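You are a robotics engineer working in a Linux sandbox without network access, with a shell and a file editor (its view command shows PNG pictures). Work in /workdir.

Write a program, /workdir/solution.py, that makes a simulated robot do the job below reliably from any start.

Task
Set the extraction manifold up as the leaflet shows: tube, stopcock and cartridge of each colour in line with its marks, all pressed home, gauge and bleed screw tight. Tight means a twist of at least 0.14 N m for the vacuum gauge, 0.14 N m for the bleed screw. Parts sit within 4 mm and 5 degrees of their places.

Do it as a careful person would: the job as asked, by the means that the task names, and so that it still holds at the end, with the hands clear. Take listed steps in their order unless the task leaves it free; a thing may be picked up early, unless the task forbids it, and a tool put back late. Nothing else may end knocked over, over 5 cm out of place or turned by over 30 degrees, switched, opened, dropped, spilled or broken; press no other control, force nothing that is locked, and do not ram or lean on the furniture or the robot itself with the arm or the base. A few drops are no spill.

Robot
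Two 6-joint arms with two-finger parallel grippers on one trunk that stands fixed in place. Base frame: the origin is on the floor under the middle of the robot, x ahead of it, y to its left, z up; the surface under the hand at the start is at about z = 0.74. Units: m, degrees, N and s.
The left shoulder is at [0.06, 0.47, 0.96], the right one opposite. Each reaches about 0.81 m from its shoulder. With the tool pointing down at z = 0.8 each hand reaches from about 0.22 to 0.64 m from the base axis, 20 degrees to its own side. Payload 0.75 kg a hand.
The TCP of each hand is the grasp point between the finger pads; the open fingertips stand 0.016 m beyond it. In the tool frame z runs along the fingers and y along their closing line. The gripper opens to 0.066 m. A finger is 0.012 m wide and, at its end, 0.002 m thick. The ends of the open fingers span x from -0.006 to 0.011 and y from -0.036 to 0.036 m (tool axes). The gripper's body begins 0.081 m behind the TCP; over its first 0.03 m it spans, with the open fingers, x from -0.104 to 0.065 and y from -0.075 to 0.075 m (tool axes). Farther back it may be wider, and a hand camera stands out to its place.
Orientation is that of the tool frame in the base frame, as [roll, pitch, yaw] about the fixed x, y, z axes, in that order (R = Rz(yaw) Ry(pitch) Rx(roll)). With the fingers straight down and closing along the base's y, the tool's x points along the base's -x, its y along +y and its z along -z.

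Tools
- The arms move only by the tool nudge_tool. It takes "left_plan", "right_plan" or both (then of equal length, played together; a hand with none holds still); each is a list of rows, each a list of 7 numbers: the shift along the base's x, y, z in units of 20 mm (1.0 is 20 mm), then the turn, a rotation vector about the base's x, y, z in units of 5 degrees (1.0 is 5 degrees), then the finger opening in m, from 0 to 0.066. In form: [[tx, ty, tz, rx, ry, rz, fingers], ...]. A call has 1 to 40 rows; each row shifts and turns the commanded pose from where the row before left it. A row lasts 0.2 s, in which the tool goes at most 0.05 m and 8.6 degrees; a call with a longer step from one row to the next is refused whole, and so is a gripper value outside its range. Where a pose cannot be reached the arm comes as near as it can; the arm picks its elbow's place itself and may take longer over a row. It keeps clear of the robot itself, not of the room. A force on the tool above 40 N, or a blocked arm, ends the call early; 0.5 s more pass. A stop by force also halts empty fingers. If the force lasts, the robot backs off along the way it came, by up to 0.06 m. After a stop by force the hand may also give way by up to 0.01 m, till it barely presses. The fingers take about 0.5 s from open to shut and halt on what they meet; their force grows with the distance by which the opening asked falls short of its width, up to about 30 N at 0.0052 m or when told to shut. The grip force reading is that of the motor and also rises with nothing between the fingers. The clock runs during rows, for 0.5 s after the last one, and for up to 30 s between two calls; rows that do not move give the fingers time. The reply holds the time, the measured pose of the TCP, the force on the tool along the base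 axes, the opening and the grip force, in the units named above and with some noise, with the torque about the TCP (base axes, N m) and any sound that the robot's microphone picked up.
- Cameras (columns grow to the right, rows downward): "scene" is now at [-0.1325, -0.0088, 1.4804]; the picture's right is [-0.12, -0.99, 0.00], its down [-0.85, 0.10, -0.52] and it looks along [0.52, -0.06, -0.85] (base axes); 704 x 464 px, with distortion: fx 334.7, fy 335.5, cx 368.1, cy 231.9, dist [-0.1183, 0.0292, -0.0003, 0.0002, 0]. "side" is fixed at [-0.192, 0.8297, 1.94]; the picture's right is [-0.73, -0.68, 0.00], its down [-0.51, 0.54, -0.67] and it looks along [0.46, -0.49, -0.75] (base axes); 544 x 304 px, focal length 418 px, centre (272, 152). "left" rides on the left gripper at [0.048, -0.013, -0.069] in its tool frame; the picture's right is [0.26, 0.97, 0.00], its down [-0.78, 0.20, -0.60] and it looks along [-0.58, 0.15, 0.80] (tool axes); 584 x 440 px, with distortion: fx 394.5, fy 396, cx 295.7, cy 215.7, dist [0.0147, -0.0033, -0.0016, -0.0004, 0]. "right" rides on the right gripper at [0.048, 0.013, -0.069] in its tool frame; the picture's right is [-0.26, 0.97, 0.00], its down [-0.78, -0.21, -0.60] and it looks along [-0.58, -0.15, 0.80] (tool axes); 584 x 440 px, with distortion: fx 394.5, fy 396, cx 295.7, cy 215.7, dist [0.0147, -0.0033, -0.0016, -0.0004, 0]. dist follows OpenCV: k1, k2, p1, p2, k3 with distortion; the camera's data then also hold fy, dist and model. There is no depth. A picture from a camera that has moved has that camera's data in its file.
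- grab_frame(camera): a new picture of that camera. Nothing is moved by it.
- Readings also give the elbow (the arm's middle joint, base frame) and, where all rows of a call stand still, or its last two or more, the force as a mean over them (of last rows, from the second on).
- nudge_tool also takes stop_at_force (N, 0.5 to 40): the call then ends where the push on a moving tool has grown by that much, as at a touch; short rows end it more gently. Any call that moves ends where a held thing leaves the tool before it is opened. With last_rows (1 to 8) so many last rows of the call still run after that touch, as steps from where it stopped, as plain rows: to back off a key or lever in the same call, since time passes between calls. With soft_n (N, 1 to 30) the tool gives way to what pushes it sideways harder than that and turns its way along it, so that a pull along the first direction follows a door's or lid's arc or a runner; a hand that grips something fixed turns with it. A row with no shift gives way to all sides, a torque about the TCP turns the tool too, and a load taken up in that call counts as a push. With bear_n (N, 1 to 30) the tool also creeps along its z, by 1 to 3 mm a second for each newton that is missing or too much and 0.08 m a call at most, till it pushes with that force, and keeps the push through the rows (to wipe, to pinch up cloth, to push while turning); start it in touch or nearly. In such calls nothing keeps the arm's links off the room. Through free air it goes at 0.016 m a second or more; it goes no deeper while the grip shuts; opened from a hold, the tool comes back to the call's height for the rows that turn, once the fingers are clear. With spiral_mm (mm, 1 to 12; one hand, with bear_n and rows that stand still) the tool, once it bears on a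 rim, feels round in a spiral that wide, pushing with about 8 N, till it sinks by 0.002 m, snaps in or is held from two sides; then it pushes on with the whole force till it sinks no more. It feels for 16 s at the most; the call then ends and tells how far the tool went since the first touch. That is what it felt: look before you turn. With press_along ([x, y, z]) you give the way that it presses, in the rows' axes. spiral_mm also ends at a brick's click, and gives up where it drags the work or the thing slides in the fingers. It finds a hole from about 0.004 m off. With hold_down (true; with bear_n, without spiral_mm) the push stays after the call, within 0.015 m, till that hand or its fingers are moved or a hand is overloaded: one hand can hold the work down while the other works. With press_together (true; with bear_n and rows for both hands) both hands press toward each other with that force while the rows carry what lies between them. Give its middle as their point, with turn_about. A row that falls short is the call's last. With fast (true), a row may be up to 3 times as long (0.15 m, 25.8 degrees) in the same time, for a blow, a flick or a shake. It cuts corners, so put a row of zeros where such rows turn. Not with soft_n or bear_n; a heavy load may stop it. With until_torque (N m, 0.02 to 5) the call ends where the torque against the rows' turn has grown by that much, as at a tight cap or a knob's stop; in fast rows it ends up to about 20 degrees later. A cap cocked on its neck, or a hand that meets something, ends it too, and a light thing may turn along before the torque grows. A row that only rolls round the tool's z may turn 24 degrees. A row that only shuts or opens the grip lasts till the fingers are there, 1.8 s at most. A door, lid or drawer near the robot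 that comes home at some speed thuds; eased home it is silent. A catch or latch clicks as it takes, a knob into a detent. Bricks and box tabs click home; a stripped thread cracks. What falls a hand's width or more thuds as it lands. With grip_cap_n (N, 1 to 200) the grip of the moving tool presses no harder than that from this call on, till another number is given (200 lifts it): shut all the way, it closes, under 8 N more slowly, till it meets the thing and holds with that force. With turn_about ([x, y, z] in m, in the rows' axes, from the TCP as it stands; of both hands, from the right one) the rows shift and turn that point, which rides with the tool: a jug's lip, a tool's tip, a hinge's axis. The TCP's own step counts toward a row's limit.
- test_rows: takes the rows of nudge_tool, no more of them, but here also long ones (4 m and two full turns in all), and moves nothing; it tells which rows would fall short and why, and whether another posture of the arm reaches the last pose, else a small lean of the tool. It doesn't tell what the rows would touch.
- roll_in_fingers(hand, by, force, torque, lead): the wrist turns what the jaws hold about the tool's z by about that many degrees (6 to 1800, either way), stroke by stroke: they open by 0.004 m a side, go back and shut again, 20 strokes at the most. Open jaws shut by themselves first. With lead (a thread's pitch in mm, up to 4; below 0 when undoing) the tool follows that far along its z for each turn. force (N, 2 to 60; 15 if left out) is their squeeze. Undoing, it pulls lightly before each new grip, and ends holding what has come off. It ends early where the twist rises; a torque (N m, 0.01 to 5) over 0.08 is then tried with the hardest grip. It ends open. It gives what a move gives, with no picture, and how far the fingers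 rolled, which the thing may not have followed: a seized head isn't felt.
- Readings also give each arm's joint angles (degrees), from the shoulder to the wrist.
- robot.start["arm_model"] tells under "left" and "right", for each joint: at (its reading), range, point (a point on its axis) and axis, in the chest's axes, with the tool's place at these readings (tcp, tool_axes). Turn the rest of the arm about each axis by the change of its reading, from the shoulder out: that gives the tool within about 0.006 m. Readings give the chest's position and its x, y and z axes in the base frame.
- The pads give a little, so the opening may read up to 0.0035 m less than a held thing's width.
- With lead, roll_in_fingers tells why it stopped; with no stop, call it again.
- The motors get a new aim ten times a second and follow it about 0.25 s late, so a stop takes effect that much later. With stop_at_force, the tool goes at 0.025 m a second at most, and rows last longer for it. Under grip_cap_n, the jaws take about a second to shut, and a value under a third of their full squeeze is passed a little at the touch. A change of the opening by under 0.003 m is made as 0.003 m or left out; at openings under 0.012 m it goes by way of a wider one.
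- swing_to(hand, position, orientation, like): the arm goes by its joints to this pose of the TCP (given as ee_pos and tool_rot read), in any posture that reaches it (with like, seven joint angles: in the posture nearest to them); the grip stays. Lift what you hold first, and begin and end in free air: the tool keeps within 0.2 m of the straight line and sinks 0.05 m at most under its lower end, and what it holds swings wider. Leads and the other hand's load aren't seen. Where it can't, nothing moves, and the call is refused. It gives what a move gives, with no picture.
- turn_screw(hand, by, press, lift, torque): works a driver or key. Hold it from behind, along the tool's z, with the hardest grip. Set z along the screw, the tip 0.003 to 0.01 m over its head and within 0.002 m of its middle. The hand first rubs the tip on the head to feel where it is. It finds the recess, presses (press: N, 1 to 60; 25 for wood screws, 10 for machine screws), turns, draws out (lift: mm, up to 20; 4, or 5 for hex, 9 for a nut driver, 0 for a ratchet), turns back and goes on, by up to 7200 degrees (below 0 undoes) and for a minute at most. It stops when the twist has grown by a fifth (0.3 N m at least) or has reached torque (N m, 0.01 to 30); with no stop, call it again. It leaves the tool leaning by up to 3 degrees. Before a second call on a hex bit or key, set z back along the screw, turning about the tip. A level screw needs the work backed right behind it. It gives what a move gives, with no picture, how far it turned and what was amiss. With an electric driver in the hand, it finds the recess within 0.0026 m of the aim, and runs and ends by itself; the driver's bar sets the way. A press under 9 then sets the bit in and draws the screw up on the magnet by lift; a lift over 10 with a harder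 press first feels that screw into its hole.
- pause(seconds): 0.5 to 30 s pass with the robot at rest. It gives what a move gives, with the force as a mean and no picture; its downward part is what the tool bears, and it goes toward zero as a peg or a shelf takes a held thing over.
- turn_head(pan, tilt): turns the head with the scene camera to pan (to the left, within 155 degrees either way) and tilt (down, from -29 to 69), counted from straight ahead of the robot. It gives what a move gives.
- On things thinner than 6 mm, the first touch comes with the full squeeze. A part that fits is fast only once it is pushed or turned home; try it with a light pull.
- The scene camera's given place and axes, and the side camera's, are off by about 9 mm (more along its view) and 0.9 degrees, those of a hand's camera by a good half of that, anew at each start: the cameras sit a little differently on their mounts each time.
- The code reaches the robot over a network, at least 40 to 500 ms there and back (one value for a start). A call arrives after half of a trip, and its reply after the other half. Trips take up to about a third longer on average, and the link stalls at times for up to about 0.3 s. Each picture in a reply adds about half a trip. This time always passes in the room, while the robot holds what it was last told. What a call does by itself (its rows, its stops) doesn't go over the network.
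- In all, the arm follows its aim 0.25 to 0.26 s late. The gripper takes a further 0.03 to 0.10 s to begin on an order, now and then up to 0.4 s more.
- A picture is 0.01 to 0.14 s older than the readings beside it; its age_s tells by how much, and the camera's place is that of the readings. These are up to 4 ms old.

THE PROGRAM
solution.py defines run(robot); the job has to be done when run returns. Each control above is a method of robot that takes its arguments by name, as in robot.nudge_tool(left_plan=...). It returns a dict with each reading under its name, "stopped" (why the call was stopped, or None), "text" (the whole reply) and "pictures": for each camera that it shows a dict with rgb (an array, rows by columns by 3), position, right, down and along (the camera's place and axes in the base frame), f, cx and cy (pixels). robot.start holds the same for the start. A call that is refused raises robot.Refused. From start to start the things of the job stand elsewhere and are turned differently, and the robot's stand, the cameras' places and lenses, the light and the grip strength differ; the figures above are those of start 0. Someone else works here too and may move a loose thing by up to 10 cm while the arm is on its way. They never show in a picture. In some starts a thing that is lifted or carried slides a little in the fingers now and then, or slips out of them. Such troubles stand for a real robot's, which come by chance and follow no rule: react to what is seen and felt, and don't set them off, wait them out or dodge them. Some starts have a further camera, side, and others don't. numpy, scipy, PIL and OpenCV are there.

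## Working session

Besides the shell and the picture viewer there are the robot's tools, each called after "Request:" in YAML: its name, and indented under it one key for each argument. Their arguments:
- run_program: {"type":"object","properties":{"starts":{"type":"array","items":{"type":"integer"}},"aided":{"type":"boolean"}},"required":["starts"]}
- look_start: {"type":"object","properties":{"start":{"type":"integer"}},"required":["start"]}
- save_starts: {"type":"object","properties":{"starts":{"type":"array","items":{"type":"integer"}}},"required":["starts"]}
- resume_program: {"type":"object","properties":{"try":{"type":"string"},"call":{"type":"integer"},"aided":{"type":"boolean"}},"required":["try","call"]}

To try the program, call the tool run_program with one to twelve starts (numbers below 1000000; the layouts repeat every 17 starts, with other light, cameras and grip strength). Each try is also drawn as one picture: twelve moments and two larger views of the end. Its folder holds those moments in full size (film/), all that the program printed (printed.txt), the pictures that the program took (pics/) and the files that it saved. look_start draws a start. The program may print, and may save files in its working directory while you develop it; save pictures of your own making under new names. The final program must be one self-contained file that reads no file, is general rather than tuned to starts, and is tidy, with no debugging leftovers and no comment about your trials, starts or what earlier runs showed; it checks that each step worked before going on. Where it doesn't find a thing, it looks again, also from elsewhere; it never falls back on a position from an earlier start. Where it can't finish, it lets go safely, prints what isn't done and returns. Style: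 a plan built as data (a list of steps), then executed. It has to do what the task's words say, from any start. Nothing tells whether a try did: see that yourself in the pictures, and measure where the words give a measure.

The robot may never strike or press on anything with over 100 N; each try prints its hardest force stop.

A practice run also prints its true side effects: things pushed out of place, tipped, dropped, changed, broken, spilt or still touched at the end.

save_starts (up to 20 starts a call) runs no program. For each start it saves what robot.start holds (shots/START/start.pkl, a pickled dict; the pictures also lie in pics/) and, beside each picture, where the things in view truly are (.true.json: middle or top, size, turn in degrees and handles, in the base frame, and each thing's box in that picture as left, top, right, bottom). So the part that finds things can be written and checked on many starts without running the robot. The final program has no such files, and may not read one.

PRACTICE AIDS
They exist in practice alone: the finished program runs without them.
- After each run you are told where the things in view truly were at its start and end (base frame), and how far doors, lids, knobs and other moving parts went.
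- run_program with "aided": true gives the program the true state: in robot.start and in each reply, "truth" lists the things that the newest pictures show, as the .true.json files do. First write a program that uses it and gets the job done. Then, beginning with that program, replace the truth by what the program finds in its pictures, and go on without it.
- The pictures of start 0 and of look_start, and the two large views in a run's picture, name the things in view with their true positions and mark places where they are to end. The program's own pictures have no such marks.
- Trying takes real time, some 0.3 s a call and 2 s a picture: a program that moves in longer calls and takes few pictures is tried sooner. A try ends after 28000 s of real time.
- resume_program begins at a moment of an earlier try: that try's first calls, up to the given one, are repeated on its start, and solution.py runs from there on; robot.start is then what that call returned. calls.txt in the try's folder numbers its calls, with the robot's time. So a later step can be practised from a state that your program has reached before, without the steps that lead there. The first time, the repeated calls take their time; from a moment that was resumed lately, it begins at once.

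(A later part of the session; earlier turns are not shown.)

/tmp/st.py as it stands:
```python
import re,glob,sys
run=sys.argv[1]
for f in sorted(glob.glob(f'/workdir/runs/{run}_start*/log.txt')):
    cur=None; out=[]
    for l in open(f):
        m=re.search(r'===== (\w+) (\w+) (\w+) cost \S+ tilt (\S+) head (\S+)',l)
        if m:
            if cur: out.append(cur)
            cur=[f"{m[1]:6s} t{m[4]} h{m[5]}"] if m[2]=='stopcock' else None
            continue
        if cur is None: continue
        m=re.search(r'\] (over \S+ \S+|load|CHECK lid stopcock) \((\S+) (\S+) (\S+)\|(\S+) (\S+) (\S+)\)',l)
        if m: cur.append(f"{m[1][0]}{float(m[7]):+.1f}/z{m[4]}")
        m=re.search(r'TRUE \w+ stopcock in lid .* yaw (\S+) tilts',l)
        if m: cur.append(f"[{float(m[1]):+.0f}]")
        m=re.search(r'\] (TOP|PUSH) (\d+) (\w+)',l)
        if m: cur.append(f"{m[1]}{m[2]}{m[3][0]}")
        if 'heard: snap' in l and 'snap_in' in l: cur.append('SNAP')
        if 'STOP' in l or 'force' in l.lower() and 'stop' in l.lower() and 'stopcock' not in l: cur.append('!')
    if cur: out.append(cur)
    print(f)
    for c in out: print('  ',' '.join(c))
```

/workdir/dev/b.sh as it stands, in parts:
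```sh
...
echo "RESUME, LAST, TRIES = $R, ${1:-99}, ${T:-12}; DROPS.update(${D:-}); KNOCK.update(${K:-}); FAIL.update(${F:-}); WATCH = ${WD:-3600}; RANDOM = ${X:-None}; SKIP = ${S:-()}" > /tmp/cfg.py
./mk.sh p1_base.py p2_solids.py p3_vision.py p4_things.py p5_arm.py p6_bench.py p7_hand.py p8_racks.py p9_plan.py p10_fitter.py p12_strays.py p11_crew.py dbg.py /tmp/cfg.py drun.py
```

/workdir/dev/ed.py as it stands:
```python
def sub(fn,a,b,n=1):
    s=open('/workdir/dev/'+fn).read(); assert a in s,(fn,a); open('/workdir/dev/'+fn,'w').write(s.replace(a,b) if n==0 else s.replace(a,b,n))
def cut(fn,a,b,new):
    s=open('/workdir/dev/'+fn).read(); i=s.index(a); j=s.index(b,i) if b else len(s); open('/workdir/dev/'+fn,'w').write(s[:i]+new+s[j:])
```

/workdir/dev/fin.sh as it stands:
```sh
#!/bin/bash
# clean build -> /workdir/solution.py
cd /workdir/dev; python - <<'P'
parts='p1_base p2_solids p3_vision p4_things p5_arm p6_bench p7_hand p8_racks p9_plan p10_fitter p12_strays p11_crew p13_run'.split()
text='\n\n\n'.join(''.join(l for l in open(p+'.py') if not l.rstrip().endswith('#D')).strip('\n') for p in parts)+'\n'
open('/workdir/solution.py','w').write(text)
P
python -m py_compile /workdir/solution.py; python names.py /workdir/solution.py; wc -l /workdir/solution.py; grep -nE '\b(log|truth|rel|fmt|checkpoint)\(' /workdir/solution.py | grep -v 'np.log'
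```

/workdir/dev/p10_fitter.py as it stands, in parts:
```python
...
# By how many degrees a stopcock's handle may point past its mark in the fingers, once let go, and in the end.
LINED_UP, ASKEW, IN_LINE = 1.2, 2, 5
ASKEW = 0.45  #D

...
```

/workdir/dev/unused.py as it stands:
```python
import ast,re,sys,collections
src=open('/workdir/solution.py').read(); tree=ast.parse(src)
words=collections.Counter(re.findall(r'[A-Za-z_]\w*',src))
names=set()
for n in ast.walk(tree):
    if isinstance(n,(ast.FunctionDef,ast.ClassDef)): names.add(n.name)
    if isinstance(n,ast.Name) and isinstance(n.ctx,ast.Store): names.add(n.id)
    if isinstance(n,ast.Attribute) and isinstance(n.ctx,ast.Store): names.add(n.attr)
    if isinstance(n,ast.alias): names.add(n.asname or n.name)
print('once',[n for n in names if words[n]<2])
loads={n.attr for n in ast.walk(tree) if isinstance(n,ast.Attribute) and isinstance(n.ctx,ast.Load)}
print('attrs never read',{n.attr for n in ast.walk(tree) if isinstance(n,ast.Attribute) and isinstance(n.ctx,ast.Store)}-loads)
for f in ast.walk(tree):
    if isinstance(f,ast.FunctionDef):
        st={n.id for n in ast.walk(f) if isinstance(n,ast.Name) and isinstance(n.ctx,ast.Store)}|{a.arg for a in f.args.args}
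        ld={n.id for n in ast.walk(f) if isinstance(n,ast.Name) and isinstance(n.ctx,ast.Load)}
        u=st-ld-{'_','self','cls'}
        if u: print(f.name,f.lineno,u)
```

```bash
cd /workdir/dev; python /tmp/st.py 067; grep -h -E "Trying|Not done" /workdir/runs/067_start*/printed.txt
```

```text
/workdir/runs/067_start150/log.txt
   red    t20 h90 o+0.0/z11.6 [+1] l+0.3/z1.8 [+0] [+0] C+0.9/z1.6 [+2] PUSH0R l+0.7/z1.7 [+1] C+1.6/z1.5 [+2] PUSH0R l+1.5/z1.3 [+2] PUSH5F l-0.1/z1.1 [+0] C+1.3/z1.7 [+2] PUSH0R l+2.1/z1.5 [+3] PUSH5F l-0.0/z1.0 [+0] C-0.3/z1.7 [+0] TOP19T C+1.3/z0.7 [+2]
   yellow t10 h100 o-0.1/z10.9 [+0] l-0.4/z1.0 [+0] [+0] C-0.4/z1.4 [+1] TOP19T C+1.2/z0.6 [+3]
   green  t10 h100 o-0.1/z12.5 [+1] l-0.2/z0.6 [+0] [+0] C-0.3/z1.0 [+0] TOP19T C-0.7/z0.3 [+0]
   blue   t0 h90 o+0.3/z10.6 [+1] l-0.1/z0.8 [+0] [+0] C-0.2/z1.0 [+0] TOP19T C-0.3/z0.4 [+0]
   purple t0 h90 o-0.1/z12.8 l-0.8/z1.1 C+0.4/z1.3 TOP19T C+0.5/z0.4
/workdir/runs/067_start154/log.txt
   red    t35 h107 o+0.1/z11.7 [+0] l-0.1/z8.4 [+0] o-0.2/z10.4 [+0] l+0.3/z8.5 [+0] o+0.0/z13.0 [+0] l-0.2/z2.6 [+0] [+0] C+0.1/z2.1 [+0] TOP19T C-0.0/z0.8 [+1]
   yellow t28 h100 o-0.5/z12.6 [+0] l-1.0/z1.4 [+0] [+0] C+1.0/z1.3 [+2] PUSH0R l+0.3/z2.1 [+1] C+4.1/z1.3 [+4] PUSH0R l+1.5/z1.7 [+2] PUSH5F l-0.2/z1.8 [+0] C-0.2/z1.7 [-1] TOP19T C-1.1/z0.3 [+0]
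   green  t20 h100 o+0.1/z10.8 [+0] l-1.2/z1.0 [-1] [-1] C-1.4/z1.1 [-1] PUSH0R l-2.1/z1.1 [-2] PUSH5F l+0.5/z0.5 [+0] C-0.1/z1.2 [+0] TOP19T C+0.7/z0.1 [+0]
   blue   t10 h100 o+0.2/z11.1 [+0] l-0.9/z0.6 [-1] [-1] C-0.4/z0.7 [-1] TOP19T C-0.1/z0.1 [-1]
   purple t10 h90 o+0.1/z12.0 l-0.7/z0.9 C+0.4/z0.8 TOP19T C+0.6/z0.2
/workdir/runs/067_start155/log.txt
   red    t10 h100 o-0.1/z10.6 [+0] l-1.2/z1.4 [-1] [-1] C-0.5/z0.7 [+0] PUSH0R l-0.7/z0.0 [+0] C-1.0/z0.8 [+0] PUSH0R l-1.3/z-0.3 [-1] PUSH5F l-0.0/z-0.4 [+0] C-0.3/z1.0 [+0] TOP19T C-0.0/z-0.2 [+0]
   yellow t0 h100 o+0.3/z10.2 [+1] l-1.5/z0.0 [+0] PUSH5F l-0.7/z-0.6 [+1] [+1] C-0.3/z0.7 [+1] TOP19T C-0.5/z-0.3 [+1]
   green  t0 h100 o+0.1/z10.8 [+0] l-1.2/z0.8 [-1] PUSH5F l-0.1/z0.5 [+0] [+0] C+0.3/z0.3 [+0] TOP19T C-0.2/z-0.3 [+0]
   blue   t0 h90 o-0.0/z10.4 [+1] l+0.1/z0.4 [+1] [+1] C+1.1/z0.3 [+1] PUSH0R l+0.2/z-1.5 [+1] C+1.0/z0.7 [+1] PUSH0R l-1.1/z2.5 [+1] C+1.2/z0.7 [+1] PUSH0R l+0.2/z0.2 [+1] C+0.9/z0.5 [+1] TOP19T C+0.7/z-0.1 [+1]
   purple t0 h100 o+0.3/z12.2 l-0.8/z1.4 C-0.4/z0.4 TOP19T C-0.5/z-0.1
/workdir/runs/067_start159/log.txt
   red    t20 h100 o-0.3/z11.5 [+0] l-0.2/z1.4 [+0] [+0] C-0.5/z1.7 [+0] PUSH0R l-0.6/z0.8 [+0] C-0.8/z1.6 [+0] PUSH0R l-0.7/z1.7 [+0] C+1.2/z2.0 [+2] PUSH0R l+1.3/z2.5 [+1] PUSH5F l+0.0/z1.1 [-1] C-2.2/z1.8 [-2] TOP19T C+0.5/z1.0 [-3]
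   yellow t10 h100 o+0.1/z12.4 [+0] l-0.9/z0.7 [+0] [+0] C-1.4/z1.1 [-1] PUSH0R l-3.8/z0.9 [-4] PUSH5F l-0.7/z-0.1 [-1] C-0.4/z1.2 [-1] TOP19T C-0.4/z0.5 [-1]
   green  t10 h100 o+0.2/z11.2 [+0] l-0.3/z0.8 [+0] [+0] C-0.5/z1.1 [+0] PUSH0R l-0.5/z0.2 [+0] C+0.6/z1.0 [+1] PUSH0R l+0.1/z0.4 [+1] C+0.4/z1.2 [+1] TOP19T C+0.6/z0.4 [+1]
   blue   t10 h90 o-0.2/z10.9 [+0] l+0.2/z0.7 [+0] [+1] C+0.1/z0.8 [+1] TOP19T C-0.1/z0.6 [+1]
   purple t0 h90 o-0.2/z11.0 l+0.3/z1.7 C+0.9/z1.1 PUSH0R l+0.2/z0.9 C+0.7/z1.0 PUSH0R l+1.4/z1.5 PUSH5F l-0.7/z0.3 C-1.5/z1.2 PUSH0R l-1.8/z1.0 PUSH5F l+0.1/z0.6 C+0.2/z1.5 TOP19T C+0.4/z0.5
/workdir/runs/067_start160/log.txt
   red    t20 h90 o-0.3/z10.5 [+0] l-0.3/z1.2 [+0] [+0] C-0.6/z1.7 [+0] PUSH0R l-0.9/z1.4 [-1] C-3.9/z1.6 [-4] PUSH0R l-4.0/z0.9 [-4] PUSH5F l+0.1/z1.1 [+0] C-0.8/z1.9 [-1] PUSH0R l+1.4/z1.4 [+1] PUSH5F l-0.2/z1.2 [-1] C-0.9/z1.8 [-1] TOP19T C-1.2/z0.7 [+0]
   yellow t20 h90 o+0.2/z10.4 [+1] l-0.1/z6.3 [+1] SNAP PUSH10T [+0] C-0.4/z0.3 [+0]
   green  t10 h100 o-0.2/z11.3 [-1] l+0.1/z0.9 [-1] [-1] C-0.9/z1.3 [-1] PUSH0R l-2.1/z0.4 [-2] PUSH5F l+0.2/z0.4 [+0] C+0.0/z1.3 [+0] TOP19T C+1.1/z0.1 [+1]
   blue   t10 h90 o-0.1/z11.9 [+0] l-0.3/z0.6 [+0] [+0] C+0.0/z1.1 [+0] TOP19T C+0.3/z0.3 [+0]
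   purple t10 h90 o+0.0/z10.5 l-0.1/z5.9 PUSH10F l-0.4/z0.9 C+2.3/z1.5 PUSH0R l+2.5/z0.4 PUSH5F l+0.4/z0.4 C+0.4/z1.2 TOP19T C+0.5/z0.3
/workdir/runs/067_start166/log.txt
   red    t35 h90 o+0.1/z10.2 [+0] l-0.1/z1.6 [+1] [+0] C-1.6/z1.7 [-1] PUSH0R l-0.8/z1.1 [+0] C-1.0/z1.8 [-1] PUSH0R l-1.1/z1.4 [+0] C-0.8/z1.8 [+0] PUSH0R l-1.3/z1.5 [-1] PUSH5F l+0.8/z1.2 [+1] C+0.7/z1.8 [+1] TOP19T C-0.0/z0.9 [+3]
   yellow t20 h90 o-0.3/z12.2 [+0] l-0.3/z1.3 [+1] [+1] C+0.2/z1.3 [+1] TOP19T C+0.9/z0.4 [+1]
   green  t10 h100 o+0.2/z11.3 [+0] l-1.3/z0.8 [+0] PUSH5F l+0.4/z0.8 [+0] [-1] C+0.2/z1.3 [+0] TOP19T C+0.3/z0.1 [+1]
   blue   t0 h90 o+0.1/z10.3 [+0] l-0.5/z0.5 [+0] [+0] C-0.5/z0.9 [+0] PUSH0R l-0.6/z0.6 [+0] C+0.1/z0.8 [+0] TOP19T C+0.2/z0.1 [+0]
   purple t0 h90 o-0.0/z12.8 l+0.4/z2.2 C+0.1/z0.7 TOP19T C+0.2/z0.1
```

```bash
cd /workdir/dev; cat > /tmp/e.py <<'E'
from ed import *
f='p10_fitter.py'
sub(f,'''LINED_UP, ASKEW, IN_LINE = 1.2, 2, 5
ASKEW = 0.45  #D''','''LINED_UP, ASKEW, IN_LINE = 1.2, 1.6, 5''')
E
PYTHONPATH=.:$PYTHONPATH python /tmp/e.py; ./fin.sh; python unused.py; awk 'length>120' ../solution.py; wc ../solution.py; grep -n "#D\|log(\|truth\|SKIP" ../solution.py; mkdir -p bak22; cp p*.py bak22/; cp ../solution.py final068.py; diff final062.py final068.py
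```

```text
2924 /workdir/solution.py
once ['run']
attrs never read set()
  2924  18856 154643 ../solution.py
284:    logs = np.log(np.maximum(colours, 0) + 0.08)
285:    return np.stack([np.log(np.maximum(colours.mean(-1), 0) + 0.08),
301:    casts = np.log(pixels[:, 1:] / pixels[:, :2])
1835c1835,1837
< STAGES, TOP_PRESSES = ((0.7, -9, 10), (0.7, -9, 16), (2.5, 0.6, 21), (3, 1, 26), (3, 1.5, 0)), (22, 27, 32)
---
> STAGES, TOP_PRESSES = ((0.7, -9, 10), (0.7, -9, 16), (2.5, 0.6, 21), (3, 1, 26), (3, 1.5, 0)), (19, 25, 31)
> # From what depth on (mm) a push fit is surely in its hole, and what force (N) merely keeps it there.
> WELL_IN, TOUCH = 4.5, 5
1847,1848c1849,1850
< # By how many degrees a stopcock's handle may point past its mark.
< IN_LINE = 5
---
> # By how many degrees a stopcock's handle may point past its mark in the fingers, once let go, and in the end.
> LINED_UP, ASKEW, IN_LINE = 1.2, 1.6, 5
2069a2072,2085
>         choice, directed = self.choice, errand.kind == "stopcock" and not target.is_rack
>         off = self.leave(errand, seat)
>         for _ in range(FITTING_ATTEMPTS):
>             if directed and not self.snapped and abs(yaw_of(off)) > ASKEW:
>                 off = self.turn_back(choice, seat, yaw_of(off))
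>         if enter == self.snap_in and not self.snapped:
>             off = self.press_top(target, errand.part)
>         if directed and off is not None and abs(yaw_of(off)) > IN_LINE:
>             print(f"Not done: the {errand.name} is in its hole, but {abs(yaw_of(off)):.0f} degrees out of line")
>         self.rise(0.025)
> 
>     def leave(self, errand, seat):
>         """Lets go of a part in its hole, and returns how it then stands to its seat."""
>         target = errand.target
2072c2088
<         off = self.check_part(target, errand.part)
---
>         off, mouth = self.check_part(target, errand.part), apply(target.frame @ seat, UP * errand.entry)
2074c2090
<             self.travel(self.vantage(self.tool, apply(target.frame, mouth))[0])
---
>             self.travel(self.vantage(self.tool, mouth)[0])
2077c2093
<             self.bench.lose(target, errand.part, apply(target.frame, mouth))
---
>             self.bench.lose(target, errand.part, mouth)
2079,2083c2095,2111
<         if errand.kind == "stopcock" and not target.is_rack and abs(yaw_of(off)) > IN_LINE:
<             print(f"Not done: the {errand.name} is in its hole, but {abs(yaw_of(off)):.0f} degrees out of line")
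<         if enter == self.snap_in and not self.snapped:
<             self.press_top(target, errand.part)
<         self.rise(0.025)
---
>         return off
> 
>     def turn_back(self, choice, seat, angle):
>         """Takes hold again of a stopcock that has turned by an angle as it was let go, lines it up and leaves it."""
>         errand, lid, stand = choice.errand, choice.errand.target, seat @ planar(0, 0, angle)
> 
>         def goal():
>             return lid.frame @ stand @ choice.grip
> 
>         self.line_up(lid, goal, apply(seat, UP * errand.entry), PAD, 1.3 * MM, [lift(0.025) @ goal()])
>         grip = inverse(self.tool) @ lid.frame @ stand
>         self.close_on(errand.name, HANDLING[errand.kind].width)
>         del lid.holds[errand.part]
>         self.load, self.choice = Load(Model(part_solids(errand.part)), grip, grip, SPINS[errand.kind]), choice
>         if not self.work_in(errand, seat):
>             raise Trouble(f"the {errand.name} has come out of its hole")
>         return self.leave(errand, seat)
2096,2097c2124,2130
<         """Sets a push fit on its hole; if it enters, presses it upright, harder and harder until it snaps home.
<         Tells whether it has entered."""
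---
>         """Sets a push fit on its hole and works it in; tells whether it has entered."""
>         self.push(lift(errand.entry - 2 * MM) @ goal, TOUCH)
>         return self.work_in(errand, seat)
> 
>     def work_in(self, errand, seat):
>         """Presses a push fit upright, harder and harder until it snaps home. A stopcock would turn if it slid
>         between the pads, so once it is well in, it is only lined up. Tells whether the part is in its hole."""
2099d2131
<         self.push(lift(errand.entry - 2 * MM) @ goal, 5)
2104,2106c2136,2138
<             height = (self.tool @ self.load.grip - target.frame @ seat)[2, 3]
<             depths.append((errand.entry - height) / MM)
<             entered = depths[-1] > min(4.5, max(deep, depths[0] + sunk))
---
>             off = inverse(target.frame @ seat) @ self.tool @ self.load.grip
>             depths.append((errand.entry - off[2, 3]) / MM)
>             entered = depths[-1] > min(WELL_IN, max(deep, depths[0] + sunk))
2108a2141,2144
>             if errand.kind == "stopcock" and depths[-1] > WELL_IN:
>                 if abs(yaw_of(off)) < LINED_UP:
>                     break
>                 force = TOUCH
2110c2146
<                 self.push(lift(height) @ target.frame @ seat @ inverse(self.load.grip), force)
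---
>                 self.push(lift(off[2, 3]) @ target.frame @ seat @ inverse(self.load.grip), force)
2143c2179,2180
<         """Presses a push fit that stands in its hole home with the tips of the shut fingers."""
---
>         """Presses a push fit that stands in its hole home with the tips of the shut fingers. Returns how it
>         then stands to its seat, if that is to be seen."""
2161,2165c2198,2202
<         if not self.snapped:
<             off = self.check_part(lid, part)
<             if off is None or off[2, 3] > 2.5 * MM:
<                 self.bench.lose(lid, part, apply(lid.frame, top))
<                 raise Trouble(f"the {part.colour} {part.kind} does not go home")
---
>         off = self.check_part(lid, part)
>         if not self.snapped and (off is None or off[2, 3] > 2.5 * MM):
>             self.bench.lose(lid, part, apply(lid.frame, top))
>             raise Trouble(f"the {part.colour} {part.kind} does not go home")
>         return off
```

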